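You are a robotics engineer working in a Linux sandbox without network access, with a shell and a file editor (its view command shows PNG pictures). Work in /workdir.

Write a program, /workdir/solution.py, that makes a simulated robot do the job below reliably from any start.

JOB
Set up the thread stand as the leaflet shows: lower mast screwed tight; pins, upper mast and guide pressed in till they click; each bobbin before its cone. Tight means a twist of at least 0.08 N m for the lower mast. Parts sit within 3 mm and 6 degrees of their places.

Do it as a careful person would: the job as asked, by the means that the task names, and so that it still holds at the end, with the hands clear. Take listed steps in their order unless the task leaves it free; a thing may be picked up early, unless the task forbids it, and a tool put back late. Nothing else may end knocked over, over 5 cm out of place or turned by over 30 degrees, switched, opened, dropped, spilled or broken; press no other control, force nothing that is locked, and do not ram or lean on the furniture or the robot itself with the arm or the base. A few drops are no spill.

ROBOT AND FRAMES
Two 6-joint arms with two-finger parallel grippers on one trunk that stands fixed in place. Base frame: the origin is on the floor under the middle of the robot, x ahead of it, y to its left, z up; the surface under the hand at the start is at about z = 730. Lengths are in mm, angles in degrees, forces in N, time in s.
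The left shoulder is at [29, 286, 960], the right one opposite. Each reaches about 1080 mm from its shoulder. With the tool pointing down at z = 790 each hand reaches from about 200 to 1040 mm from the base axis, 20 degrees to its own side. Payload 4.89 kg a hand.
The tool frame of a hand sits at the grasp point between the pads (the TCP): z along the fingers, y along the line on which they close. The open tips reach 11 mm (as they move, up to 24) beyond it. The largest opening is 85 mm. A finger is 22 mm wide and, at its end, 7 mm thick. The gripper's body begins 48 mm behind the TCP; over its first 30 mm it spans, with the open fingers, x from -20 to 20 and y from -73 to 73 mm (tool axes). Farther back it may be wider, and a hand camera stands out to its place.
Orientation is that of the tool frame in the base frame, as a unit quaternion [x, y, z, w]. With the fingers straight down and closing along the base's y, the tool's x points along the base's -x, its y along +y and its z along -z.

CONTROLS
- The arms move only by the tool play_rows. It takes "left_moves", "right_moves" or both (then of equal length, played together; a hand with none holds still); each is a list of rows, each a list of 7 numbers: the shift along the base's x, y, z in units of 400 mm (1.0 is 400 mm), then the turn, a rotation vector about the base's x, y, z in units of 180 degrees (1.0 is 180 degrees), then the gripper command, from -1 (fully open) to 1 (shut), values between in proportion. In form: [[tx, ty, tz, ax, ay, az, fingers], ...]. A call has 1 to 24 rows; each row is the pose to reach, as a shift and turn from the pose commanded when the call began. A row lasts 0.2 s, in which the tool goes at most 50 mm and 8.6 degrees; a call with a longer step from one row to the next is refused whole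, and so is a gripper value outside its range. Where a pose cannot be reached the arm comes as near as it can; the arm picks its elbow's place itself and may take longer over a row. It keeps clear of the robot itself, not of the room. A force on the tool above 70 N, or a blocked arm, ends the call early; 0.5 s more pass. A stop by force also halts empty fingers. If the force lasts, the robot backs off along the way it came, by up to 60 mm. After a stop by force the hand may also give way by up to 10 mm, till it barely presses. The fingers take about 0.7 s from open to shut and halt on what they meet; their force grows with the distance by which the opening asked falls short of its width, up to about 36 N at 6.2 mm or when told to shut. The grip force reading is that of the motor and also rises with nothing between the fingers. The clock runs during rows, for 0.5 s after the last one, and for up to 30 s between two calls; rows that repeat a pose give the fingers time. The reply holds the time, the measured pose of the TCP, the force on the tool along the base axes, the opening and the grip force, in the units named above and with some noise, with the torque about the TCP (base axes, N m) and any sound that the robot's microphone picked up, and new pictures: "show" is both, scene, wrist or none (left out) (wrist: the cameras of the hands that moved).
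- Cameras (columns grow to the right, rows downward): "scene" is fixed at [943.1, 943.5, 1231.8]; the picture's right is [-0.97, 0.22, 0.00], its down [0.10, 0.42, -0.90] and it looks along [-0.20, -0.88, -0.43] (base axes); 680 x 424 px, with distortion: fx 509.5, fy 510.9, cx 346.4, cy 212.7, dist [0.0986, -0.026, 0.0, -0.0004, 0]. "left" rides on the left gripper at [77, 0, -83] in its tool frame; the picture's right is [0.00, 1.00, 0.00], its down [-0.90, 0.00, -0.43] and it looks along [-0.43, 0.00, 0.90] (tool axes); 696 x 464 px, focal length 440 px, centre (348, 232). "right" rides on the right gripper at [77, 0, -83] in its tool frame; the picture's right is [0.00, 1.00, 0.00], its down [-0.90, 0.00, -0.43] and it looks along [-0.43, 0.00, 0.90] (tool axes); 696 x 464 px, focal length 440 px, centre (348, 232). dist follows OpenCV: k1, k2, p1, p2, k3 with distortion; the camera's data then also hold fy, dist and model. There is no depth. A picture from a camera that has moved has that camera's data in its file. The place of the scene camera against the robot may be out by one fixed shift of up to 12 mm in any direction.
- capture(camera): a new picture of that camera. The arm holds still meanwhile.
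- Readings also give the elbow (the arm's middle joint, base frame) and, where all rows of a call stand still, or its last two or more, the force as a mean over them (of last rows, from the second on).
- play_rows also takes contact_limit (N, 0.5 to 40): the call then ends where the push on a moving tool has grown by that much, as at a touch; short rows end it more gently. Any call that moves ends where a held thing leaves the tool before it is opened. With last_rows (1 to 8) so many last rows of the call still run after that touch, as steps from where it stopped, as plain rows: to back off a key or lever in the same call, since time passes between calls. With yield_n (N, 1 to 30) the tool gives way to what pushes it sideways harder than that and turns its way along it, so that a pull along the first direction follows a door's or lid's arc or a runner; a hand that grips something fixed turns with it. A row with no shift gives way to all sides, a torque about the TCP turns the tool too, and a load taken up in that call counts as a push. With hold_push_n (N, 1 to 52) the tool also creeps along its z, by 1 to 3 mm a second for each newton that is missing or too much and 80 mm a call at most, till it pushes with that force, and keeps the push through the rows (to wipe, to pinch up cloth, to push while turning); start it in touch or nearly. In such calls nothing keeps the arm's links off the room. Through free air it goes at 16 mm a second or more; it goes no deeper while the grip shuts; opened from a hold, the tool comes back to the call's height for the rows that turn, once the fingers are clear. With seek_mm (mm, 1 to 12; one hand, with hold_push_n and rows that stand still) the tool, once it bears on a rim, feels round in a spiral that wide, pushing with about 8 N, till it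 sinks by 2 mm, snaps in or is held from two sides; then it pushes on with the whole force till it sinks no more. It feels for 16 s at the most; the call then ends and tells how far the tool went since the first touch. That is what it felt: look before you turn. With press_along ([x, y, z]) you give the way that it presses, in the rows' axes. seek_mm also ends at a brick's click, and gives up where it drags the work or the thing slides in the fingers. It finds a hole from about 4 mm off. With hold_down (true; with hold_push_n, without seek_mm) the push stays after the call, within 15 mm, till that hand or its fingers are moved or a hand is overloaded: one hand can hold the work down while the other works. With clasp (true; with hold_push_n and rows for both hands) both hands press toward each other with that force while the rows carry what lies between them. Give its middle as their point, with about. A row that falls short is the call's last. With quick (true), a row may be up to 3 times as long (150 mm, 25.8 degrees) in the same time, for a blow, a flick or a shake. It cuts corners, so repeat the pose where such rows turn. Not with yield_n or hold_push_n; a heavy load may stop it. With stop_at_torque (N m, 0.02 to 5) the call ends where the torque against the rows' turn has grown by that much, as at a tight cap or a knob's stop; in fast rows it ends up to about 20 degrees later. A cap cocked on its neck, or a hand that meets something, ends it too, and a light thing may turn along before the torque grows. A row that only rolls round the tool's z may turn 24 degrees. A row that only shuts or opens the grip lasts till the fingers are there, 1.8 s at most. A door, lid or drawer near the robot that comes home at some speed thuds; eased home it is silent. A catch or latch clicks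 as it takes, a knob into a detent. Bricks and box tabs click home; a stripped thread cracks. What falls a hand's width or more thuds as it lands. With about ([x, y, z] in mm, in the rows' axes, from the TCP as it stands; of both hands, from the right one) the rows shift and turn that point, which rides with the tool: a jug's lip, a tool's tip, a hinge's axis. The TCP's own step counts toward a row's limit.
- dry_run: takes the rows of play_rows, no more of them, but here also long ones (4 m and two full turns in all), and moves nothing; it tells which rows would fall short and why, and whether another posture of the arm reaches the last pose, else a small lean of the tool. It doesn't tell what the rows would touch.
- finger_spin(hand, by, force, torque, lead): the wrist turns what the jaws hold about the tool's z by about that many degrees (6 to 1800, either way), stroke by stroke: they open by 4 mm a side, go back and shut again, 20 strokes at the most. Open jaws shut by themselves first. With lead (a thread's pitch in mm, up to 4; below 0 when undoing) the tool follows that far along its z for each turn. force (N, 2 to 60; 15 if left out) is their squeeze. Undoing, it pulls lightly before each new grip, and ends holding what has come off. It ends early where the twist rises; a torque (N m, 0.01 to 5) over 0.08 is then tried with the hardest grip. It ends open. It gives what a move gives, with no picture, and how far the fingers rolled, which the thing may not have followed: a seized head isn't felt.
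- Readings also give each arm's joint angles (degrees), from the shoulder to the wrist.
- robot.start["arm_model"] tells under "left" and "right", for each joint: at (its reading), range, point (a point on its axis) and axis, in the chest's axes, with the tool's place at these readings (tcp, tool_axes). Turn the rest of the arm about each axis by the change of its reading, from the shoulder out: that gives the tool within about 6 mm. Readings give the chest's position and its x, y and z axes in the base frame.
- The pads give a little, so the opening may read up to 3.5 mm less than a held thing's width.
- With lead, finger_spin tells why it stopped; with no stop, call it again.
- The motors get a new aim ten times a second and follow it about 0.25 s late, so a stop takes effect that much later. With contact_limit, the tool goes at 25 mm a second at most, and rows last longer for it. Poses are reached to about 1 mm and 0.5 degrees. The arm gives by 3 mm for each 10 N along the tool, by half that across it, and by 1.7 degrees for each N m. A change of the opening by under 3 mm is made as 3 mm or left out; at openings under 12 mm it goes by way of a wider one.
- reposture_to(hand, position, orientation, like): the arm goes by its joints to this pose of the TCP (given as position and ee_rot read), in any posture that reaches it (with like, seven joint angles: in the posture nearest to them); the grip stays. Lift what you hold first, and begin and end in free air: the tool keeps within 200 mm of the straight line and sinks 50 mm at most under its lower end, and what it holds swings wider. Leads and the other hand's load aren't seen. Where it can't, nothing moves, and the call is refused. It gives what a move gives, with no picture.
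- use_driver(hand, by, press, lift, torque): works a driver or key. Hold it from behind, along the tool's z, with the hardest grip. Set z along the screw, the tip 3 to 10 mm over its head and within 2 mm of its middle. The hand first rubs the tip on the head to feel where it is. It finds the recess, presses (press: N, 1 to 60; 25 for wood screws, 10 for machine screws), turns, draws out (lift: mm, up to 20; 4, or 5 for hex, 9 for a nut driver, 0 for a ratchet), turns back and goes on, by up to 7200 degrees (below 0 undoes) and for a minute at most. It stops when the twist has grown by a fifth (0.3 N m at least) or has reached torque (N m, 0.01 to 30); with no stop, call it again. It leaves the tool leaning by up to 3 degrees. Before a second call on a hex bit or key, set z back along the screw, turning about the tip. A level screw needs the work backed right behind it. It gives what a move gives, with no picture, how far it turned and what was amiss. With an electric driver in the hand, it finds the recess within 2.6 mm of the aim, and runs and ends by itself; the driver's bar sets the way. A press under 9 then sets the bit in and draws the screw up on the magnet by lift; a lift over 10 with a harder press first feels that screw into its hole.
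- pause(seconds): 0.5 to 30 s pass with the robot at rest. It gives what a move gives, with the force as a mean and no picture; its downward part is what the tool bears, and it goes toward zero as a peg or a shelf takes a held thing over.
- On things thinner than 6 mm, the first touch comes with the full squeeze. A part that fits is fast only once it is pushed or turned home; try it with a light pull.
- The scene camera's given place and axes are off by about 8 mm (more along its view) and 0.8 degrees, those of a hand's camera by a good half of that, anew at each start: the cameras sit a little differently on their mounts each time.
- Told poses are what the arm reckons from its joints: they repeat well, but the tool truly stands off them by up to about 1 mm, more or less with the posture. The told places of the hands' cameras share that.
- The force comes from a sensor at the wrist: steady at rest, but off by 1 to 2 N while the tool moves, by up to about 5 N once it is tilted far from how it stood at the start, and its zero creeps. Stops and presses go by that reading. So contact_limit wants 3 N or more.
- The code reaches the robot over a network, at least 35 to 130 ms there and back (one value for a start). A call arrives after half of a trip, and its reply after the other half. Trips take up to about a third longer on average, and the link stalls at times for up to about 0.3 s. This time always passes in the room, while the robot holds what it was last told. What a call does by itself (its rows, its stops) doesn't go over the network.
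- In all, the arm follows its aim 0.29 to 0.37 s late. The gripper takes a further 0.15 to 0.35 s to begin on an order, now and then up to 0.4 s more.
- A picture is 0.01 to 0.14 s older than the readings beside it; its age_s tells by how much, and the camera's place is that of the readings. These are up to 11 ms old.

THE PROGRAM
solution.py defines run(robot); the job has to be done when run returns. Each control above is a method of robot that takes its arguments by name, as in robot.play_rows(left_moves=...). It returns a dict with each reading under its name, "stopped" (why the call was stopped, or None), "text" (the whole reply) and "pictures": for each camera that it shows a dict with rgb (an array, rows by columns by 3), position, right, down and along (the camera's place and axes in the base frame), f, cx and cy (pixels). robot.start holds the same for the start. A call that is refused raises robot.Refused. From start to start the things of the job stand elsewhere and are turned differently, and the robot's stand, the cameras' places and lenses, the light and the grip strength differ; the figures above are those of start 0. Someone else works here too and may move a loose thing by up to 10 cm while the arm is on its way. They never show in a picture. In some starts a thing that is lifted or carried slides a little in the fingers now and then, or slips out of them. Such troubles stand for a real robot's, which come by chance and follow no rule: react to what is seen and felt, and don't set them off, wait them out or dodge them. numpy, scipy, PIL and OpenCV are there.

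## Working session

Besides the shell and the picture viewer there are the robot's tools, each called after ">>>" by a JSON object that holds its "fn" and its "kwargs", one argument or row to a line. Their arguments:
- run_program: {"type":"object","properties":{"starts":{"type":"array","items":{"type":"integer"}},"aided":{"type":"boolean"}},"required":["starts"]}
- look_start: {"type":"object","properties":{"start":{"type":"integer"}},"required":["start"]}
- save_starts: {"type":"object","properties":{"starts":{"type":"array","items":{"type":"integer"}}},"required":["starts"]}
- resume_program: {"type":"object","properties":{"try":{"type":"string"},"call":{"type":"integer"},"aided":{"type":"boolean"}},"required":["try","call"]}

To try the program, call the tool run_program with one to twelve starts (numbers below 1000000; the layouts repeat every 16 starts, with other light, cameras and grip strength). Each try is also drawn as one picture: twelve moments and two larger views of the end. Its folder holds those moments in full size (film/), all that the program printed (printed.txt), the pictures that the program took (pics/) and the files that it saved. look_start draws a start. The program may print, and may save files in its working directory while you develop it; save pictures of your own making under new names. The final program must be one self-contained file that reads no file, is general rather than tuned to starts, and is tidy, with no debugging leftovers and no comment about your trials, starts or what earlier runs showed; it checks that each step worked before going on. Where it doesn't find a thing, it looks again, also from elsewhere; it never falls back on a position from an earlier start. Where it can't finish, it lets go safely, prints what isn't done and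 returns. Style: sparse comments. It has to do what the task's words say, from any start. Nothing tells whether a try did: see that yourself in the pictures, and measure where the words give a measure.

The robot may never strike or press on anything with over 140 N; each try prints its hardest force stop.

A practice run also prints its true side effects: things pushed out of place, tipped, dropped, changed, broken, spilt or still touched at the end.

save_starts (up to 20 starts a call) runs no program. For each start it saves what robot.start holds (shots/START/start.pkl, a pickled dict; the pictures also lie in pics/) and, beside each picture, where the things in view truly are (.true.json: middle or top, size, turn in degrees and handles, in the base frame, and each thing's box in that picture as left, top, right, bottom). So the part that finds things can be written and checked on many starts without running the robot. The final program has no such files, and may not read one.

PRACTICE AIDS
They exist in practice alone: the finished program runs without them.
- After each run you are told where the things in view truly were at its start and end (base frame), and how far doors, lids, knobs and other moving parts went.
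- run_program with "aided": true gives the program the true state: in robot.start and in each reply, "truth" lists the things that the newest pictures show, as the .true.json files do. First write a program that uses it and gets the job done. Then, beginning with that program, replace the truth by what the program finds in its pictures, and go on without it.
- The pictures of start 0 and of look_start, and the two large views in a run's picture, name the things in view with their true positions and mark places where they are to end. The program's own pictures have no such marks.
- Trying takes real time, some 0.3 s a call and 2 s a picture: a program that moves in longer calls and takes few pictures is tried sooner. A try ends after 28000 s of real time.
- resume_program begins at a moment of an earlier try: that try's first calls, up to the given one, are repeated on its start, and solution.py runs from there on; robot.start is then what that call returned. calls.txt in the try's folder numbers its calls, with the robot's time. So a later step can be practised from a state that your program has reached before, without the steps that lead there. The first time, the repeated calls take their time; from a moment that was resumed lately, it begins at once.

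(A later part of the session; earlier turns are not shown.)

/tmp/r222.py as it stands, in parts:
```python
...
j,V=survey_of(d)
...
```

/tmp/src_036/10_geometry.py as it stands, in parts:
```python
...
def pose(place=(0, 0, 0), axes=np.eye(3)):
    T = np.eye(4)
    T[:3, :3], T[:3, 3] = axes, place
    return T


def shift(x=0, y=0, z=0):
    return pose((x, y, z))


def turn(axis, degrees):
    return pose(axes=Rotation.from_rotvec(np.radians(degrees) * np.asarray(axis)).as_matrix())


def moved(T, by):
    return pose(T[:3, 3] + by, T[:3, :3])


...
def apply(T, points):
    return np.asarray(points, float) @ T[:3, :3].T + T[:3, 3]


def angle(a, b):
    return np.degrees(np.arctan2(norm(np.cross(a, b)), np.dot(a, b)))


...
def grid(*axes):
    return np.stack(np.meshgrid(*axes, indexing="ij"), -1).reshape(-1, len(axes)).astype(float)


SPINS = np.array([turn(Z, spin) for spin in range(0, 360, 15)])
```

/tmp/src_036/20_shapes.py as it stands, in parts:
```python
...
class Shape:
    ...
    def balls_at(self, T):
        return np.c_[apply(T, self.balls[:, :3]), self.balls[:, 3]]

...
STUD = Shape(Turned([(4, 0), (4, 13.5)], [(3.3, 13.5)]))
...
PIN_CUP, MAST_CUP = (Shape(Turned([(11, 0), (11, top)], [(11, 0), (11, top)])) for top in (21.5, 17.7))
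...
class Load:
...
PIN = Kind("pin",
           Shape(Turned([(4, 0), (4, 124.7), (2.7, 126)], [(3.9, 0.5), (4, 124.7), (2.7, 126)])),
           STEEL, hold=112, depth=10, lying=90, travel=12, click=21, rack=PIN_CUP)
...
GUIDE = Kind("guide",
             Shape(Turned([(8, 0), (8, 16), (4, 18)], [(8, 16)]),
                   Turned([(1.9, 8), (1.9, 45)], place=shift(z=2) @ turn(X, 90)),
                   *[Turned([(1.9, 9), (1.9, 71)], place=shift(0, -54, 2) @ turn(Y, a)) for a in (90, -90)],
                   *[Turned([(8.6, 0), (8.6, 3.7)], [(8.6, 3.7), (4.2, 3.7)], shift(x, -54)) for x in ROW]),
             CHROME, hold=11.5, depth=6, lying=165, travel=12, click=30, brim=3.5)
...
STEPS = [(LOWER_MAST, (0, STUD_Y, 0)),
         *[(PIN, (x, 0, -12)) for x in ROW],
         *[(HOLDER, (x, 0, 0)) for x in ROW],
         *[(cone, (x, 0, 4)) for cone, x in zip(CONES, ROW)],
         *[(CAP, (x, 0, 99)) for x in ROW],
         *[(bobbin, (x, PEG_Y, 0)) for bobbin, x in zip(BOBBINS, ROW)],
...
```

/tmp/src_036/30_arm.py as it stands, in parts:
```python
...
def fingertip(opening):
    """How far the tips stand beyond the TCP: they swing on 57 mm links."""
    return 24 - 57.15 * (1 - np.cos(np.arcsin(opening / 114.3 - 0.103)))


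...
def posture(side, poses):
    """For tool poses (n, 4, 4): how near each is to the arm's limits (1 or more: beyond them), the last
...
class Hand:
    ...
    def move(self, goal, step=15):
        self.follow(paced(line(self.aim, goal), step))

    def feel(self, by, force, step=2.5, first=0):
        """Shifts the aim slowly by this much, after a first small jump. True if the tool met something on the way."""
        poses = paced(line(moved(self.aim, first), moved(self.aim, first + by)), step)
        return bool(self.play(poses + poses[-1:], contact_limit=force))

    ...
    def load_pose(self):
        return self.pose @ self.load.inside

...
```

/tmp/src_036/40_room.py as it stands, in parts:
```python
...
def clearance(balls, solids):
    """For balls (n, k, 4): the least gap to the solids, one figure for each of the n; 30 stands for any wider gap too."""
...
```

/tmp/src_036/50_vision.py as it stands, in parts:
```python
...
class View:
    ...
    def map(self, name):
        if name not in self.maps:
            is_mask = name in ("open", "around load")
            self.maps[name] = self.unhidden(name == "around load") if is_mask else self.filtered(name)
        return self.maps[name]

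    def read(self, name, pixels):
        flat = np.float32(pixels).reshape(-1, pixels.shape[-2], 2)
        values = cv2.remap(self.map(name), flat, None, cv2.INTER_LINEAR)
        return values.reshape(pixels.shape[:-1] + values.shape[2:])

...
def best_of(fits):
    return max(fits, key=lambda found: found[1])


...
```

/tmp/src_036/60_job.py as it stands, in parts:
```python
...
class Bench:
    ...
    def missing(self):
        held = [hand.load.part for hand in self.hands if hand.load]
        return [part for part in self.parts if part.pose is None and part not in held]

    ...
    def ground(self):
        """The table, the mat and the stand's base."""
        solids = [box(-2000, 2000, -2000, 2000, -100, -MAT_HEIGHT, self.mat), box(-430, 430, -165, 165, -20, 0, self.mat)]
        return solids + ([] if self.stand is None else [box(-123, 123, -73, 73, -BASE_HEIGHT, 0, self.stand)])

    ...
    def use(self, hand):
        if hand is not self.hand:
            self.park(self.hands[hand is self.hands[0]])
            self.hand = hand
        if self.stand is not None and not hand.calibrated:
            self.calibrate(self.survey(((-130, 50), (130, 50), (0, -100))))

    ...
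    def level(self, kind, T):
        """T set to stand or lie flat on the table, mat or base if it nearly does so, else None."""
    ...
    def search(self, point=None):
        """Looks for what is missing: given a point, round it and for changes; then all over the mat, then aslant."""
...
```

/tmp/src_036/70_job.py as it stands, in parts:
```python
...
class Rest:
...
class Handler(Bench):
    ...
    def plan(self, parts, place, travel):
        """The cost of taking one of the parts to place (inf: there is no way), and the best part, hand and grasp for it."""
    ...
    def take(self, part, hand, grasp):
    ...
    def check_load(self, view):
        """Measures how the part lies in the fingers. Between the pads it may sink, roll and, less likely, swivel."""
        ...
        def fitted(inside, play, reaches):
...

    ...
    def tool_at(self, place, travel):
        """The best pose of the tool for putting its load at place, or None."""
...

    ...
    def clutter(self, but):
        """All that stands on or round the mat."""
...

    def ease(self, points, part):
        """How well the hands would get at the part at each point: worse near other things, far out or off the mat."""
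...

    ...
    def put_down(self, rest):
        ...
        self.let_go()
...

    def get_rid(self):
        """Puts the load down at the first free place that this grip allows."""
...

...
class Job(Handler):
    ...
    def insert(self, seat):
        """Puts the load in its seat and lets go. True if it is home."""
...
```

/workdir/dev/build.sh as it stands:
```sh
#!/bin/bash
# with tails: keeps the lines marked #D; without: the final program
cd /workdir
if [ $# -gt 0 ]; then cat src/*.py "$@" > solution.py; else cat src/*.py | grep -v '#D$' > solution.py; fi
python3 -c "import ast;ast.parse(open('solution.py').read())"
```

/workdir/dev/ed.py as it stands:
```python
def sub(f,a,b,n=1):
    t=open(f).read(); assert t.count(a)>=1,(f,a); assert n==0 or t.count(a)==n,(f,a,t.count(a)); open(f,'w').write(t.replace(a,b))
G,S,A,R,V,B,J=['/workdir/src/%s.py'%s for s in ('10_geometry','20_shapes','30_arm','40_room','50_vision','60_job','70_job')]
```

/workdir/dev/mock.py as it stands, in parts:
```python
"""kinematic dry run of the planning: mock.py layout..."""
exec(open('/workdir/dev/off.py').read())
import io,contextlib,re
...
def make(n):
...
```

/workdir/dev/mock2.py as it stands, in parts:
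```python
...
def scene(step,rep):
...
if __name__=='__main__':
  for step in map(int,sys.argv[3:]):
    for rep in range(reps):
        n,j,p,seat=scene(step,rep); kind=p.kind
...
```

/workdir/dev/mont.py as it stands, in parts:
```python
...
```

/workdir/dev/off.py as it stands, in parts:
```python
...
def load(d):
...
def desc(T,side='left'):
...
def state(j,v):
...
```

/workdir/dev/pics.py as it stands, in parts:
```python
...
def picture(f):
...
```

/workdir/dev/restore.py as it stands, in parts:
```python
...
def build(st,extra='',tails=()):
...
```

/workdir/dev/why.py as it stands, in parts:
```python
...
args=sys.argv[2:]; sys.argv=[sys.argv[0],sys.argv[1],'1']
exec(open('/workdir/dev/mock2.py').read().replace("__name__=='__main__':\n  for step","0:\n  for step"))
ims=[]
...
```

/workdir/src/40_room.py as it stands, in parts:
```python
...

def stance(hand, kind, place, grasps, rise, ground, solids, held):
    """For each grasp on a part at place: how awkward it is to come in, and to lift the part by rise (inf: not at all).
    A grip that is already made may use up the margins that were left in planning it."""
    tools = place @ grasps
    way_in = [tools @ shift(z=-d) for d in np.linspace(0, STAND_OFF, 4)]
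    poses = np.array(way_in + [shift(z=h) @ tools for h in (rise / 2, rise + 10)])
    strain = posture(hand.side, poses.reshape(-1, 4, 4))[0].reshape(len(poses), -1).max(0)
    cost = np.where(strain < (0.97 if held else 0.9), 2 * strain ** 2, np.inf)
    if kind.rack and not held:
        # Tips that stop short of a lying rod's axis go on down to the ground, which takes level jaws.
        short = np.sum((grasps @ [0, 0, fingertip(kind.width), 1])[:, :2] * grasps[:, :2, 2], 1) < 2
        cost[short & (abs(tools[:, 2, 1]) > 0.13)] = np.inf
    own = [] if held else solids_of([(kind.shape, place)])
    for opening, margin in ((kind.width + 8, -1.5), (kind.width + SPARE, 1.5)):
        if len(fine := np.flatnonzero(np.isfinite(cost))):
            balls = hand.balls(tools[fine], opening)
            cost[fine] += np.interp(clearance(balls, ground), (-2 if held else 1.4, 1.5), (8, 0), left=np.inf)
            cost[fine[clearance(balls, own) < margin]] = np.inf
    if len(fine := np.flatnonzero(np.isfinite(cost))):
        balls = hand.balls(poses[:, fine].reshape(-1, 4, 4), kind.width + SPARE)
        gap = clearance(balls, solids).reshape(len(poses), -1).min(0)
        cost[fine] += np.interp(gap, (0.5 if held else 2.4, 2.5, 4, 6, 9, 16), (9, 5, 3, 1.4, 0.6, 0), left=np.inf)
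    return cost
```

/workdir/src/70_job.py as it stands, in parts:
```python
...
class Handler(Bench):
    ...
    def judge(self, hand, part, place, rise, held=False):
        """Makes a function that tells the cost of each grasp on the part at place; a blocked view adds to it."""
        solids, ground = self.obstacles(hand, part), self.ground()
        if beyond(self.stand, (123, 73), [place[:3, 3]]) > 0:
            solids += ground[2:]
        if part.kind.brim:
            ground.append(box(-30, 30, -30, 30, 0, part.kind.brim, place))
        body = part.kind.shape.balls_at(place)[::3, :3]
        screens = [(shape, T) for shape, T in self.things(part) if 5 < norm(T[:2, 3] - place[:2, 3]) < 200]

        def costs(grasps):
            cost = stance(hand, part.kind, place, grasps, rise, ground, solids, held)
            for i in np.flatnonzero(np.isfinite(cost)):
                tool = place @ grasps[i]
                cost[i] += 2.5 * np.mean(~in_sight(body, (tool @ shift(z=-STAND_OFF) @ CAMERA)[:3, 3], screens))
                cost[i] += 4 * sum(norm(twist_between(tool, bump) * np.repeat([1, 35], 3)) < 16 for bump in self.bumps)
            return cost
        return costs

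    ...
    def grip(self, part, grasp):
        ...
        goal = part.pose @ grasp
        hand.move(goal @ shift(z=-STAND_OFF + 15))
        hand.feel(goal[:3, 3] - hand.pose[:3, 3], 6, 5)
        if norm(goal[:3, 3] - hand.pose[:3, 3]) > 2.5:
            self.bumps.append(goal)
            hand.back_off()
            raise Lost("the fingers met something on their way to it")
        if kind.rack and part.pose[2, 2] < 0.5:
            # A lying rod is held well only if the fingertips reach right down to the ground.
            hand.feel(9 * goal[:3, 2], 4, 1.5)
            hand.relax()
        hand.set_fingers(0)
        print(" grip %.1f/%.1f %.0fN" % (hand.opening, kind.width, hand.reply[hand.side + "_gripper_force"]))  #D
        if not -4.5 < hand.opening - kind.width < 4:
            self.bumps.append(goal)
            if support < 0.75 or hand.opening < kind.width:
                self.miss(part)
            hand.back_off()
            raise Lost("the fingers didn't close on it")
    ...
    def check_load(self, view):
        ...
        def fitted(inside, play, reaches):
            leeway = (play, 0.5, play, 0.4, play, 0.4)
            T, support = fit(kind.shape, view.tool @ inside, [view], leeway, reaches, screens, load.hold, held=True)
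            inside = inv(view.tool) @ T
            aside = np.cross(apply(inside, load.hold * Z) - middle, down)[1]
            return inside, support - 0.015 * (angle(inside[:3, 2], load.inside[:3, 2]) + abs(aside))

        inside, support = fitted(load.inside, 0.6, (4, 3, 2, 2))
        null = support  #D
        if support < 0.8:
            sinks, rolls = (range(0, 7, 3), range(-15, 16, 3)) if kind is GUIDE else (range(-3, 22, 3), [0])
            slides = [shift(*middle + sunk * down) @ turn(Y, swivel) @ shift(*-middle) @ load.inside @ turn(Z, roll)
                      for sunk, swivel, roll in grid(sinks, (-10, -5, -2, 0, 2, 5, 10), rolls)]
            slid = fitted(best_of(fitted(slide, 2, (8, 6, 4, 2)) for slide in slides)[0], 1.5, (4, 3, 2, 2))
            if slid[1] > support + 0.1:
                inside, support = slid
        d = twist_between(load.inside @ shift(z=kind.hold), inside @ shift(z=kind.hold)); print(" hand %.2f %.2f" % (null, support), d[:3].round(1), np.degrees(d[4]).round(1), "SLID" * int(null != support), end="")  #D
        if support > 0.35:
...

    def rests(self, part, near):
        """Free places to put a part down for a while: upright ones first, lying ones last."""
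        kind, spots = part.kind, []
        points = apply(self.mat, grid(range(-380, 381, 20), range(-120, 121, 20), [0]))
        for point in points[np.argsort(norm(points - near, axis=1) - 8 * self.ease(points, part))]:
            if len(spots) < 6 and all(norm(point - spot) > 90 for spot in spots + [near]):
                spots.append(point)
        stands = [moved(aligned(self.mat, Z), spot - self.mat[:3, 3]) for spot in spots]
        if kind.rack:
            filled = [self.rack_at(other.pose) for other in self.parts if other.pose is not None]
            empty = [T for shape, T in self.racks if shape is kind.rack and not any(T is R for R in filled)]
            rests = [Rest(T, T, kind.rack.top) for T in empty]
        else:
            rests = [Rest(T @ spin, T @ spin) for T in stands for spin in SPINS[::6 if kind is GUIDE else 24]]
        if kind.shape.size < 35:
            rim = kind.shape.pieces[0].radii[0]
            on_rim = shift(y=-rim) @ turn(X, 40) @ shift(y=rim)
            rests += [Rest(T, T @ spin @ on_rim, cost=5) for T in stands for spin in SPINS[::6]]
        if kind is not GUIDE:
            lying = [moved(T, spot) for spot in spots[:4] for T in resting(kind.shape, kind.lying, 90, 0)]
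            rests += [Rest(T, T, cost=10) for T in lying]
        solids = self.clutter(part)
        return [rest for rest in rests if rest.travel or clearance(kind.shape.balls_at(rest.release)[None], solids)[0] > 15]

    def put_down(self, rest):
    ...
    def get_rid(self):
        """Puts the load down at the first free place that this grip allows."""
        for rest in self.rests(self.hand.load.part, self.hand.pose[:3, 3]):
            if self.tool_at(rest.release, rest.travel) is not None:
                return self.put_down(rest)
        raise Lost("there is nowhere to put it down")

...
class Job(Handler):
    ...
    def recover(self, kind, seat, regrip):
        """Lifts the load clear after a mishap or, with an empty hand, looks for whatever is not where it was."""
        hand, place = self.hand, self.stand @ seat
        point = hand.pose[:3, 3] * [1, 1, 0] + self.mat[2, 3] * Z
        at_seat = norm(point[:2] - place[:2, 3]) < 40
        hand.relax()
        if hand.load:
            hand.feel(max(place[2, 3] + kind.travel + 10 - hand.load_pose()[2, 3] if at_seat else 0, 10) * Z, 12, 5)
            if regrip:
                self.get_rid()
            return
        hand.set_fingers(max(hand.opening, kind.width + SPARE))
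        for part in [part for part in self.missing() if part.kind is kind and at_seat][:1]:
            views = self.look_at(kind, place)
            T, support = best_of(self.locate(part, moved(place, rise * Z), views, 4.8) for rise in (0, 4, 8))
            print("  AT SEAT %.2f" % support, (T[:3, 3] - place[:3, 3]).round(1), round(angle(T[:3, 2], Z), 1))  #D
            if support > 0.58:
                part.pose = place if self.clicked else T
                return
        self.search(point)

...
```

```bash
cd /workdir && cat > /tmp/e1.py <<'EOF'
import sys; sys.path.insert(0,'/workdir/dev')
from ed import *
sub(J,'''            # A lying rod is held well only if the fingertips reach right down to the ground.
            hand.feel(9 * goal[:3, 2], 4, 1.5)
''','''            # A lying rod is held well only if the fingertips reach right down to the ground; a propped one, just as deep.
            short = kind.width / 2 + 1 - overreach(kind, grasp)
            hand.feel((max(short, 0) if self.level(kind, part.pose) is None else 9) * goal[:3, 2], 4, 1.5)
''')
sub(R,'''        short = np.sum((grasps @ [0, 0, fingertip(kind.width), 1])[:, :2] * grasps[:, :2, 2], 1) < 2
        cost[short & (abs(tools[:, 2, 1]) > 0.13)] = np.inf
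''','''        cost[(overreach(kind, grasps) < 2) & (abs(tools[:, 2, 1]) > 0.13)] = np.inf
''')
sub(R,'''def stance(hand''','''def overreach(kind, grasps):
    """How far the fingertips go beyond the part's axis."""
    return np.sum((grasps @ [0, 0, fingertip(kind.width), 1])[..., :2] * grasps[..., :2, 2], -1)


def stance(hand''')
sub(J,'''            return inside, support - 0.015 * (angle(inside[:3, 2], load.inside[:3, 2]) + abs(aside))

        inside, support = fitted(load.inside, 0.6, (4, 3, 2, 2))
        null = support  #D
        if support < 0.8:
            sinks, rolls = (range(0, 7, 3), range(-15, 16, 3)) if kind is GUIDE else (range(-3, 22, 3), [0])
            slides = [shift(*middle + sunk * down) @ turn(Y, swivel) @ shift(*-middle) @ load.inside @ turn(Z, roll)
                      for sunk, swivel, roll in grid(sinks, (-10, -5, -2, 0, 2, 5, 10), rolls)]
            slid = fitted(best_of(fitted(slide, 2, (8, 6, 4, 2)) for slide in slides)[0], 1.5, (4, 3, 2, 2))
            if slid[1] > support + 0.1:
                inside, support = slid
''','''            return inside, support - 0.015 * min(angle(inside[:3, 2], load.inside[:3, 2]) + abs(aside), 16)

        inside, support = fitted(load.inside, 0.6, (4, 3, 2, 2))
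        null = support  #D
        sinks, rolls = (range(0, 7, 3), range(-15, 16, 3)) if kind is GUIDE else (range(-3, 22, 3), [0])
        for enough, swivels in ((0.8, (-10, -5, -2, 0, 2, 5, 10)), (0.5, range(-45, 46, 5))):
            if support < enough:
                slides = [shift(*middle + sunk * down) @ turn(Y, swivel) @ shift(*-middle) @ load.inside @ turn(Z, roll)
                          for sunk, swivel, roll in grid(sinks, swivels, rolls)]
                slid = fitted(best_of(fitted(slide, 2, (8, 6, 4, 2)) for slide in slides)[0], 1.5, (4, 3, 2, 2))
                if slid[1] > support + 0.1:
                    inside, support = slid
''')
sub(J,'''    def rests(self, part, near):
        """Free places to put a part down for a while: upright ones first, lying ones last."""
        kind, spots = part.kind, []
        points = apply(self.mat, grid(range(-380, 381, 20), range(-120, 121, 20), [0]))
        for point in points[np.argsort(norm(points - near, axis=1) - 8 * self.ease(points, part))]:
            if len(spots) < 6 and all(norm(point - spot) > 90 for spot in spots + [near]):
                spots.append(point)
''','''    def free_spots(self, part, near):
        points, spots = apply(self.mat, grid(range(-380, 381, 20), range(-120, 121, 20), [0])), []
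        for point in points[np.argsort(norm(points - near, axis=1) - 8 * self.ease(points, part))]:
            if len(spots) < 6 and all(norm(point - spot) > 90 for spot in spots + [near]):
                spots.append(point)
        return spots

    def roomy(self, part, rests):
        shape, solids = part.kind.shape, self.clutter(part)
        return [rest for rest in rests if rest.travel or clearance(shape.balls_at(rest.release)[None], solids)[0] > 15]

    def rests(self, part, near):
        """Free places to put a part down for a while: upright ones first, lying ones last."""
        kind, spots = part.kind, self.free_spots(part, near)
''')
sub(J,'''        solids = self.clutter(part)
        return [rest for rest in rests if rest.travel or clearance(kind.shape.balls_at(rest.release)[None], solids)[0] > 15]
''','''        return self.roomy(part, rests)

    def last_resorts(self):
        """Places to let the load go just as it hangs, once it or the fingers touch. How it then lies has to be seen."""
        hand, part, T = self.hand, self.hand.load.part, self.hand.load_pose()
        balls = hand.balls(hand.pose[None], load=hand.load.balls())[0]
        foot = np.r_[apply(T, part.kind.shape.middle)[:2], np.min(balls[:, 2] - balls[:, 3])]
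        releases = [shift(*spot) @ spin @ moved(T, -foot) for spot in self.free_spots(part, foot) for spin in SPINS[::3]]
        return self.roomy(part, [Rest(None, release) for release in releases])
''')
sub(J,'''        for rest in self.rests(self.hand.load.part, self.hand.pose[:3, 3]):
''','''        for rest in self.rests(self.hand.load.part, self.hand.pose[:3, 3]) + self.last_resorts():
''')
sub(J,'''        """Lifts the load clear after a mishap or, with an empty hand, looks for whatever is not where it was."""''',
'''        """After a mishap: lifts the load clear and puts it down if it needs a new grip, or looks for what is missing."""''')
sub(J,'''            if regrip:
                self.get_rid()
            return
''','''            if regrip or hand.load.part.kind is not kind or self.tool_at(place, kind.travel) is None:
                self.get_rid()
                if self.missing():
                    self.search(hand.pose[:3, 3])
            return
''')
EOF
python3 /tmp/e1.py && sed -n 1,60p dev/mock.py; cat dev/cases.py; ls dev/cases | head -5; ls dev/cases | wc -l
```

```text
"""kinematic dry run of the planning: mock.py layout..."""
exec(open('/workdir/dev/off.py').read())
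import io,contextlib,re
L=pickle.load(open('/workdir/dev/layouts.pkl','rb'))
class Fake:
    class Refused(Exception): pass
    def __init__(s,start):
        s.start=start; s.t=0; s.P={d:pose(start[d+'_position'],Rotation.from_quat(start[d+'_ee_rot']).as_matrix()) for d in SHOULDERS}; s.w={d:85 for d in SHOULDERS}; s.width=0
    def reply(s):
        o=dict(stopped=None,text='heard: snap',time_s=s.t); o['fingers rolled']=0
        for d,T in s.P.items(): o.update({d+'_position':T[:3,3],d+'_ee_rot':Rotation.from_matrix(T[:3,:3]).as_quat(),d+'_opening':s.w[d],d+'_gripper_force':0,d+'_ft_force':0})
        return o
    def play_rows(s,**k):
        for d in SHOULDERS:
            if rows:=k.get(d+'_moves'):
                R=np.array(rows); s.P[d]=twisted(s.P[d],R[-1,:6]*np.repeat([400,np.pi],3)); w=(1-R[-1,6])/2*85; s.w[d]=w if w else s.width
                st=np.diff(np.vstack([np.zeros(3),R[:,:3]*400]),axis=0); assert norm(st,axis=1).max()<50
                s.t+=.6+(np.maximum(norm(st,axis=1)/25,.2).sum() if 'contact_limit' in k else .2*len(rows))
        return s.reply()
    def finger_spin(s,**k): s.t+=100; return {**s.reply(),'stopped':'torque'}
Hand.snap=lambda h:None
Job.refit=lambda j,p,T,*a:(setattr(j.robot,'width',p.kind.width),(T,1))[1]
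Job.check_load=lambda j,v:None
Job.base_in_view=Job.check_stand=Job.shows=lambda *a:True
Job.lean=lambda *a:np.zeros(3)
Job.calibrate=lambda j,v:setattr(j.hand,'calibrated',True)
_feel=Hand.feel
def _feel2(h,by,force,*a,**k):
    if force==4 and abs(norm(by)-9)<1e-6:
        f=np.linspace(0,1,19); g=clearance(h.balls(np.array([moved(h.aim,x*by) for x in f])),h.job.ground()); by=by*f[max(np.sum(g>0)-1,0)]
    return _feel(h,by,force,*a,**k)
Hand.feel=_feel2
TRIES=2
Job.search=Job.review=Job.find_stand=lambda *a:None
def make(n):
    l=L[n]; j=Job(Fake(pickle.load(open('/workdir/shots/%d/start.pkl'%n,'rb')))); j.mat,j.stand=l['mat'],l['stand']; j.racks=[([STUD,PIN_CUP,MAST_CUP][c],T) for c,T in l['racks']]
    for p,T in zip(j.parts,l['parts']): p.pose=T
    for h in j.hands: h.job=j
    return j
if __name__=='__main__':
  for n in map(int,sys.argv[1:]):
    j=make(n); o=io.StringIO(); t=time.process_time()
    with contextlib.redirect_stdout(o):
        try: j.use(j.hands[0]); j.assemble(); j.withdraw()
        except Lost as e: print('FAILED:',e)
    o=o.getvalue()
    print(n,'t%.0f cpu%.0f'%(j.robot.t,time.process_time()-t),' '.join(a[0]+b+('!%s'%c if float(c)>4 else '') for a,c,b in re.findall(r'(left|right) cost (\S+) tilt (\S+)',o)),sorted(set(re.findall(r'[a-zA-Z ]+: .*',o))))
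"""close / held / seat views of each kind from whole runs"""
exec(open('/workdir/dev/sets.py').read().replace("SETS={s['name']:s for s in pickle.load(open('/workdir/dev/sets.pkl','rb'))}","SETS={}"))
def cases(idx,runs=('026_start69','026_start72','026_start66','026_start64','026_start74','021_start29','021_start31')):
    out=[]
    for d in runs:
        j,V,r=load('runs/'+d)
        for n in idx:
            gv=[v for v in V if v.rec['load'] and v.rec['load'][0]==n]
            if not gv: continue
            p=j.parts[n]; v=V[V.index(gv[0])-1]; state(j,v)
            if p.pose is not None:
                T,s=j.refit(p,p.pose,[v],(10,8,6,4,3,2))
                if s>.55 and T[2,2]>.995: out.append(('close',v,T,j.screens(p),False))
            v=gv[-1]; state(j,v); out.append(('held',v,v.tool@j.hand.load.inside,j.things(),True))
            v=V[V.index(v)+1]; state(j,v)
            if p.pose is not None:
                T,s=j.locate(p,p.pose,[v])
                if s>.55: out.append(('seat',v,T,j.screens(p),False))
        for v in V: v.rec={k:x for k,x in v.rec.items() if k!='picture'}
    return out
def tune(C,mk,p,steps,hold,its=2):
    def score(p):
        S=mk(p); o={}
        for n,v,T,sc,held in C: o.setdefault(n,[]).append(fit(S,T,[v],(1,1,.2,.1,.1,1) if n=='close' else (.6,.5,.6,.4,.6,.4) if held else (1,1,.3,.7,.7,1),(3,2,2),sc,hold,held=held)[1])
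        return round(float(np.mean([np.mean(x) for x in o.values()])),3),{k:(round(float(np.mean(x)),2),round(float(np.min(x)),2)) for k,x in o.items()}
    p=np.array(p,float); best=score(p); print(p,best,flush=True)
    for it in range(its):
        for i,st in enumerate(steps):
            for sg in (1,-1) if st else ():
                while True:
                    q=p.copy(); q[i]+=sg*st; s=score(q) if q[i]>=0 else (0,)
                    if s[0]>best[0]+.001: p,best=q,s
                    else: break
        print(p,best,flush=True)
    return p
026_start64.pkl
026_start66.pkl
026_start69.pkl
026_start72.pkl
026_start74.pkl
17
```

```bash
cd /workdir && OMP_NUM_THREADS=1 python3 /tmp/r222.py | grep hand; cat > /tmp/heldreg.py <<'EOF'
exec(open('/workdir/dev/off.py').read())
import io,contextlib,re
n=0
for f in sorted(glob.glob('/workdir/runs/0[23]*/rec.pkl')):
    d=f[:-8]
    if int(os.path.basename(d)[:3])<26: continue
    try: j,V,r=load(d)
    except Exception as e: print(d,'skip',repr(e)[:60]); continue
    for i,v in enumerate(V):
        if v.rec['load']:
            state(j,v); v.hand.pose=v.tool; o=io.StringIO(); t=time.time()
            with contextlib.redirect_stdout(o): j.check_load(v)
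            n+=1; m=re.search(r'hand (\S+) (\S+)',o.getvalue())
            if float(m[2])<.55 or float(m[1])<.5 : print(os.path.basename(d),i,j.hand.load.part.kind.name,o.getvalue(),'%.1fs'%(time.time()-t),flush=True)
            v.maps={}
print(n)
EOF
OMP_NUM_THREADS=1 timeout 560 python3 /tmp/heldreg.py
```

```text
 hand 0.86 0.86 [-0.2 -0.4 -0.3] -0.1    232 0.0
 hand 0.31 0.64 [1.1 0.  7.9] -24.1 SLID   247 1.4
 hand 0.88 0.88 [ 0. -0.  0.] -0.4    255 0.0
 hand 0.35 0.79 [ 0.2 -0.   0.1] -4.2 SLID   264 0.5
026_start74 45 red cone  hand 0.33 0.87 [ 2.2 -0.2  4.3] -0.6 SLID 0.7s
028_start109 64 teal cone  hand 0.38 0.82 [-0.8 -0.4  3.2] 1.5 SLID 1.2s
028_start109 95 guide  hand 0.37 0.80 [ 1.4  0.1 -0.7] -0.0 SLID 5.2s
028_start109 96 guide  hand 0.39 0.80 [ 1.3  0.1 -0.6] -0.1 SLID 6.0s
028_start89 85 guide  hand 0.38 0.75 [-0.2 -0.4 -0.2] -1.9 SLID 5.0s
028_start92 44 red cone  hand 0.22 0.91 [ 0.3 -0.1 20.7] -0.2 SLID 0.6s
028_start92 45 red cone  hand 0.33 0.91 [ 0.2 -0.1 20.8] -0.3 SLID 0.7s
028_start94 50 cream cone  hand 0.32 0.85 [-0.1 -0.   7.4] -0.0 SLID 0.7s
028_start94 84 upper mast  hand 0.41 0.79 [-0.1 -0.4 10.3] 0.1 SLID 0.8s
028_start94 85 upper mast  hand 0.49 0.81 [ 0.8 -0.3  9. ] -0.3 SLID 0.6s
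030_start110 100 cream bobbin  hand 0.36 0.74 [2.3 0.5 2.1] 1.2 SLID 0.4s
030_start113 147 upper mast  hand 0.40 0.85 [-0.2 -0.  17.6] 0.2 SLID 0.6s
030_start113 148 upper mast  hand 0.48 0.71 [-0.6  0.2 16.2] -8.1 SLID 0.6s
031_start115 65 red cone  hand 0.44 0.80 [-2.8  0.9  3.3] 0.7 SLID 0.8s
031_start115 71 red cone  hand 0.26 0.50 [-3.4 -0.8 -1.1] -0.0 SLID 0.6s
032_start115 98 red cone  hand 0.47 0.68 [-2.5  0.5  3.2] 1.0 SLID 0.6s
032_start115 99 red cone  hand 0.38 0.81 [-2.7  0.7  3.6] 0.9 SLID 0.6s
032_start116 89 pin  hand 0.42 0.70 [-0.1 -0.   0.5] -6.1 SLID 0.4s
033_start116 87 cone holder  hand 0.23 0.62 [2.3 0.2 6.4] -1.1 SLID 1.1s
033_start116 90 red cone  hand 0.24 0.92 [-0.8  0.1 21.4] 0.0 SLID 0.9s
033_start116 91 red cone  hand 0.29 0.89 [-1.   0.  21.6] -0.0 SLID 0.9s
033_start119 128 upper mast  hand 0.37 0.83 [ 0.2 -0.4 19.7] 0.2 SLID 0.6s
033_start119 129 upper mast  hand 0.42 0.64 [-1.6 -0.2 18.7] -10.9 SLID 0.6s
```

```bash
cd /workdir && cat > dev/mock3.py <<'EOF'
"""mock3.py seed n step... : takes a part up, disturbs the grip, and tries to get rid of it"""
exec(open('/workdir/dev/mock2.py').read().replace("__name__=='__main__':\n  for step","0:\n  for step"))
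for step in map(int,sys.argv[3:]):
    out=[]
    for rep in range(reps):
        rng=np.random.default_rng([seed,step,rep,1])
        if rep%2: n,j,p,seat=scene(step,rep)
        else:
            j=make(int(rng.integers(16)))
            for q,(k,s) in list(zip(j.parts,STEPS))[:step]: q.pose,q.seated=j.stand@shift(*s),True
            p=j.parts[step]
        with contextlib.redirect_stdout(io.StringIO()):
            try:
                j.use(j.hands[0]); c=j.plan([p],p.pose,0)[1]
                if not c: out.append('-'); continue
                j.take(*c); j.hand.move(moved(j.hand.aim,30*Z))
            except Lost as e: out.append('-'); continue
            ld=j.hand.load; m=apply(ld.inside,ld.hold*Z)
            ld.inside=shift(*m)@shift(z=rng.uniform(-9,4))@turn(Y,rng.uniform(-30,30))@shift(*-m)@ld.inside
            t=time.time()
            try: j.get_rid(); out.append(('L' if p.pose is None else 'r')+'%.0f'%(time.time()-t))
            except Lost as e: out.append('FAIL(%s)'%e)
    print(STEPS[step][0].name,' '.join(out),flush=True)
EOF
OMP_NUM_THREADS=1 timeout 560 python3 dev/mock3.py 1 12 0 1 3 4 7 9 10 13 16 17
```

```text
lower mast r0 r0 r0 r0 r0 L0 r0 r0 r0 r0 r0 r0
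pin r0 - r0 r0 r0 L0 r0 r0 r0 r0 r0 -
pin r0 r0 r0 r0 r0 r0 r0 r1 r0 L1 r0 r0
cone holder r0 - r0 r0 r0 - r0 r1 r0 r0 r1 r1
red cone r0 r0 r0 r1 r0 r2 r0 r0 r0 r0 r0 r0
teal cone r0 r1 r0 r0 r0 r0 r0 r0 r0 r1 r0 r0
cap r0 - r0 - FAIL(there is nowhere to put it down) r1 r0 - FAIL(there is nowhere to put it down) FAIL(no free way for the left hand) FAIL(there is nowhere to put it down) -
red bobbin r0 - r0 r0 L0 r0 r0 - L0 - r0 -
upper mast L0 L0 L0 L0 L0 L0 L0 r0 L0 r0 L0 L0
guide FAIL(there is nowhere to put it down) FAIL(there is nowhere to put it down) r0 FAIL(there is nowhere to put it down) r0 FAIL(there is nowhere to put it down) FAIL(there is nowhere to put it down) r0 r0 r0 FAIL(there is nowhere to put it down) r0
```

```bash
cd /workdir && python3 - <<'EOF'
import sys; sys.path.insert(0,'/workdir/dev')
from ed import *
sub(J,"        if part.kind.brim:\n            ground.append","        if part.kind.brim and not held:\n            ground.append")
import pickle
L=pickle.load(open('dev/layouts.pkl','rb')); print([c for c,T in L[0]['racks']])
EOF
OMP_NUM_THREADS=1 timeout 560 python3 dev/mock3.py 1 14 10 12 17
```

```text
[False, True, True, True, True]
cap r0 - r0 - r0 r1 r0 - r0 FAIL(no free way for the left hand) r0 - r0 r0
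cap r0 r0 r0 r0 r0 - r0 - r0 r0 r0 - r1 r0
guide L0 L0 r0 r0 r0 r0 r0 r0 r0 r0 r0 r0 r0 r0
```

```bash
cd /workdir && cat > /tmp/m3.py <<'EOF'
import sys
src=open('/workdir/dev/mock3.py').read().replace("for rep in range(reps):","for rep in [9]:").replace("except Lost as e: out.append('FAIL(%s)'%e)","except Lost as e: import traceback; traceback.print_exc(); print(desc(j.hand.aim),file=sys.stderr); [print(desc(T),r.cost,file=sys.stderr) for r in j.rests(p,j.hand.pose[:3,3]) if (T:=j.tool_at(r.release,r.travel)) is not None]")
exec(src)
EOF
OMP_NUM_THREADS=1 python3 /tmp/m3.py 1 14 10 2>&1 | tail -40
```

```text
  File "sol", line 1452, in lower
  File "sol", line 985, in travel
  File "sol", line 588, in route
Lost: no free way for the left hand
[469. 380. 812.] yaw -170 tilt 34 strain 0.90 roll 169
[506. 365. 775.] yaw -165 tilt 36 strain 0.96 roll 170 5
[511. 349. 779.] yaw -90 tilt 33 strain 0.00 roll -119 5
[513. 337. 777.] yaw 10 tilt 34 strain 0.00 roll 20 5
[505. 349. 779.] yaw 85 tilt 33 strain 0.00 roll 87 5
[437. 288. 779.] yaw -95 tilt 33 strain 0.00 roll -121 5
[436. 273. 775.] yaw 15 tilt 36 strain 0.21 roll 56 5
[437. 290. 779.] yaw 95 tilt 33 strain 0.00 roll 119 5
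[322. 269. 772.] yaw 160 tilt 39 strain 0.84 roll -168 5
[337. 289. 779.] yaw -95 tilt 33 strain 0.24 roll -126 5
[336. 273. 775.] yaw 15 tilt 36 strain 0.16 roll 68 5
[342. 291. 777.] yaw 100 tilt 34 strain 0.00 roll 127 5
[449. 760. 777.] yaw -170 tilt 34 strain 0.00 roll 145 5
[463. 747. 777.] yaw -101 tilt 34 strain 0.33 roll -157 5
[451. 749. 779.] yaw -0 tilt 33 strain 0.00 roll -67 5
[463. 751. 777.] yaw 100 tilt 34 strain 0.00 roll 73 5
[446. 153. 775.] yaw 165 tilt 36 strain 0.79 roll -167 5
[451. 169. 779.] yaw -90 tilt 33 strain 0.00 roll -92 5
[456. 153. 775.] yaw 15 tilt 36 strain 0.12 roll 72 5
[462. 171. 777.] yaw 100 tilt 34 strain 0.00 roll 134 5
[346. 765. 775.] yaw -165 tilt 36 strain 0.00 roll 141 5
[367. 744. 775.] yaw -105 tilt 36 strain 0.55 roll -162 5
[352. 755. 779.] yaw -5 tilt 33 strain 0.00 roll -98 5
[351. 749. 779.] yaw 90 tilt 33 strain 0.13 roll 29 5
[511. 331. 767.] yaw -90 tilt -36 strain 0.00 roll -75 10
[511. 367. 767.] yaw 90 tilt -36 strain 0.00 roll 56 10
[431. 271. 767.] yaw -90 tilt -36 strain 0.00 roll -64 10
[449. 289. 767.] yaw 0 tilt -36 strain 0.00 roll -0 10
[431. 307. 767.] yaw 90 tilt -36 strain 0.05 roll 59 10
[331. 271. 767.] yaw -90 tilt -36 strain 0.00 roll -57 10
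[349. 289. 767.] yaw 0 tilt -36 strain 0.00 roll -0 10
[331. 308. 767.] yaw 90 tilt -36 strain 0.93 roll 48 10
[470. 749. 767.] yaw 0 tilt -36 strain 0.00 roll -37 10
[451. 767. 767.] yaw 90 tilt -36 strain 0.00 roll 22 10
[433. 749. 767.] yaw -180 tilt -36 strain 0.00 roll 109 10
cap 
```

```bash
cd /workdir && python3 - <<'EOF'
import sys; sys.path.insert(0,'/workdir/dev')
from ed import *
sub(J,'''        """Puts the load down at the first free place that this grip allows."""
        for rest in self.rests(self.hand.load.part, self.hand.pose[:3, 3]) + self.last_resorts():
            if self.tool_at(rest.release, rest.travel) is not None:
''','''        """Puts the load down at the first free place that this grip allows without straining the arm."""
        hand = self.hand
        for rest in self.rests(hand.load.part, hand.pose[:3, 3]) + self.last_resorts():
            tool = self.tool_at(rest.release, rest.travel)
            if tool is not None and posture(hand.side, tool[None])[0] < 0.9:
''')
EOF
(OMP_NUM_THREADS=1 timeout 560 python3 dev/mock3.py 2 24 0 2 5 8 > /tmp/a.txt &  OMP_NUM_THREADS=1 timeout 560 python3 dev/mock3.py 1 24 10 14 16 17 > /tmp/b.txt; wait); cat /tmp/a.txt /tmp/b.txt
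```

```text
lower mast r0 r0 r0 r0 r0 r0 r0 - r0 L0 r0 r0 r0 r0 r0 r0 r0 r0 r0 L0 r0 r0 r0 r0
pin r0 L1 r0 - r0 r0 L0 r0 r0 L1 r0 L0 r0 L0 r0 r1 r0 r1 r0 FAIL(no free way for the left hand) r0 r1 r0 L1
cone holder r0 - r0 r0 r0 - r0 - r0 r0 r0 r0 r0 r0 r0 r0 r0 r0 r0 r0 r0 r0 r0 r0
cream cone r0 r0 r0 r1 r0 r1 r1 r1 r0 r1 r0 r0 r0 r0 r0 r0 r0 r0 r0 r0 r0 r1 r0 r0
cap r0 - r0 - r0 r1 r0 - r0 r0 r0 - r0 r0 r0 r0 r0 r0 r0 r0 r0 - r0 r0
cream bobbin r0 - L0 - r0 r0 r0 - r0 - r0 r0 r0 r0 L0 r0 L1 - r0 r0 r0 r0 r0 r0
upper mast L0 L0 L0 L0 L0 L0 L0 r0 L0 r0 L0 L0 L0 L0 L0 L0 L0 L0 L0 L0 L0 r0 L0 L0
guide L0 L0 r0 r0 r0 r0 r0 r0 r0 r0 r0 r0 r0 r0 L0 L0 L0 r0 r0 r0 r0 r0 r0 r0
```

```bash
cd /workdir && python3 - <<'EOF'
import sys; sys.path.insert(0,'/workdir/dev')
from ed import *
sub(J,'''            if tool is not None and posture(hand.side, tool[None])[0] < 0.9:
                return self.put_down(rest)
''','''            if tool is not None and posture(hand.side, tool[None])[0] < 0.9:
                with suppress(Lost):
                    self.put_down(rest)
                if not hand.load:
                    return
''')
EOF
cat > /tmp/mk214.py <<'EOF'
import sys
exec(open('/tmp/r214.py').read())
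import restore
held=len(sys.argv)>1
st=dict(mat=j.mat,stand=j.stand,racks=[([STUD,PIN_CUP,MAST_CUP].index(s),R) for s,R in j.racks],parts=[(p.pose,p.seated) for p in j.parts],
  mounts={x.side:x.mount for x in j.hands},cal={'left':True,'right':False},fingers={'left':0 if held else 85,'right':85},side='left',reply={},
  first=[dict(side='left',opening=85,picture={**v.picture,'rgb':cv2.imencode('.jpg',v.picture['rgb'],[1,98])[1]}) for v in V])
k=j.parts.index(pin)
extra='''
_b0=Job.get_bearings
def _b1(j):
    _b0(j); p=j.parts[%d]
    if %r:
        j.hand.load=Load(p,np.array(%r),j.hand.opening); p.pose=None
Job.get_bearings=_b1
_d0=Job.do_step
def _d1(j,kind,seat):
    if j.done>=(2 if %r else 2): raise RuntimeError('enough')
    return _d0(j,kind,seat)
Job.do_step=_d1
_l0=Job.loose
Job.loose=lambda j,kind:[p for p in _l0(j,kind) if kind is not PIN or p is j.parts[%d]]
'''%(k,held,(inv(real)@T).tolist(),held,k)
restore.build(st,extra)
EOF
OMP_NUM_THREADS=1 python3 /tmp/mk214.py held | tail -3
```

```text
close 0.8859433107140171 [397.7  654.14 760.04] [ 0.73  0.68 -0.13]
planned [456. 709. 773.] yaw 43 tilt -9 strain 0.00 roll -8 tip in part [ 0.74 -0.96 77.25] z in part [ 0.   -1.   -0.02]
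real [455. 707. 766.] yaw 43 tilt -7 strain 0.00 roll -8 tip in part [-1.02 -8.35 76.51] z in part [-0.01 -1.   -0.  ]
```

>>> {"fn": "resume_program", "kwargs": {
  "try": "037_start214",
  "call": 128,
  "aided": true
}}

```text
start 214: the program ran to its end; ended at 500 s after 64 calls; force stops 0; side effects: none; picture: runs/038_start214/film.png
truly, at the start (base frame, mm): stand base middle [425.0, 550.0, 754.0], turned -90.0 degrees; cone holder middle [400.0, 732.0, 759.0], turned -90.0 degrees; red thread cone middle [475.0, 360.0, 786.0], turned -54.0 degrees; spool cap middle [323.0, 590.0, 749.0], turned -82.0 degrees; red wound bobbin middle [578.0, 423.0, 745.0], turned -12.0 degrees; cone holder middle [569.0, 947.0, 759.0], turned 55.0 degrees; cream thread cone middle [443.0, 930.0, 786.0], turned 26.0 degrees; spool cap middle [296.0, 533.0, 749.0], turned 138.0 degrees; cream wound bobbin middle [490.0, 710.0, 745.0], turned 94.0 degrees; cone holder middle [352.0, 844.0, 759.0], turned 66.0 degrees; teal thread cone middle [485.0, 765.0, 786.0], turned -90.0 degrees; spool cap middle [605.0, 249.0, 749.0], turned -142.0 degrees; teal wound bobbin middle [555.0, 560.0, 745.0], turned -90.0 degrees; spool pin middle [565.0, 855.0, 802.0], turned -90.0 degrees; spool pin middle [565.0, 800.0, 802.0], turned -90.0 degrees; spool pin middle [565.0, 745.0, 802.0], turned -90.0 degrees
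truly, at the end (base frame, mm): stand base middle [425.0, 550.0, 754.0], turned -90.0 degrees; cone holder middle [400.0, 732.0, 759.0], turned -90.0 degrees; red thread cone middle [475.0, 360.0, 786.0], turned -54.0 degrees; spool cap middle [323.0, 590.0, 749.0], turned -82.0 degrees; red wound bobbin middle [578.0, 423.0, 745.0], turned -12.0 degrees; cone holder middle [569.0, 947.0, 759.0], turned 55.0 degrees; cream thread cone middle [443.0, 930.0, 786.0], turned 26.0 degrees; spool cap middle [296.0, 533.0, 749.0], turned 138.0 degrees; cream wound bobbin middle [490.0, 711.0, 745.0], turned 94.0 degrees; cone holder middle [352.0, 844.0, 759.0], turned 66.0 degrees; teal thread cone middle [484.0, 766.0, 786.0], turned -91.0 degrees; spool cap middle [605.0, 249.0, 749.0], turned -142.0 degrees; teal wound bobbin middle [555.0, 560.0, 745.0], turned -90.0 degrees; spool pin middle [565.0, 855.0, 802.0], turned -90.0 degrees; spool pin middle [565.0, 800.0, 802.0], turned -90.0 degrees; spool pin middle [425.0, 629.0, 806.0], turned -102.0 degrees
pin: it can't be put there with this grip
 [v0 c3] hand 0.32 0.74 [ 1.3 -1.4 -2.1] 0.3 SLID  left 3.6 [-0.3, -0.3, 0.3] [v1 c9] [v2 c11] [v3 c13]   lying pin 0.68 new 0.00 [-116.   24.   12.] 93
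   lying pin 0.95 new 0.00 [-48. 149.   4.] 90
 [v4 c17] [v5 c19] [v6 c21] [v7 c23] [v8 c25] [v9 c27] [v10 c29] [v11 c31] [v12 c33] [v13 c36] [v14 c38] [v15 c40] [v16 c42] [v17 c44]  spot pin 0.88 [-99. 101.   4.] 90
   lying pin 0.86 new 0.85 [-48. 149.   4.] 90
   lying pin 0.86 new 0.85 [-48. 149.   4.] 90
   TRUTH spool pin [0.3 0.6 0.5] 90
plan pin left cost 0 tilt -90 tip 94.0 [v18 c46] close 0.89 [-0.4  0.   0.1] 0.2 grip 7.5/8.0 30N
 [v19 c52] [v20 c55] hand 0.72 0.72 [ 0.2 -0.4  0. ] 0.1   stand 0.93/0.34 [-0.3  0.4 -0.1]  sunk 1.2 [ 0.2 -0.7]  sunk 5.3 [ 0.8 -0.4]  left 6.7 [1.8, 0.2, -4.3]  push left -1.2 True [1.7, -0.5, -4.0] [v21 c63] seat 0.72 [0.3 0.8 0.2]  OK t 495
Stopped: enough. Not done: pin, pin, cone holder, cone holder, cone holder, red cone, cream cone, teal cone, cap, cap, cap, red bobbin, cream bobbin, teal bobbin, upper mast, guide
real 114 s, cpu 28 s
```

```bash
cd /workdir && cat > /tmp/mix.py <<'EOF'
DROPS=[(1,2,3),(0,4,5,6,7,8,9),(10,11,12,13,14,15)]
FAR=(20,260)
EOF
dev/build.sh dev/rec.py dev/slip.py /tmp/mix.py
```

```text
(no output)
```

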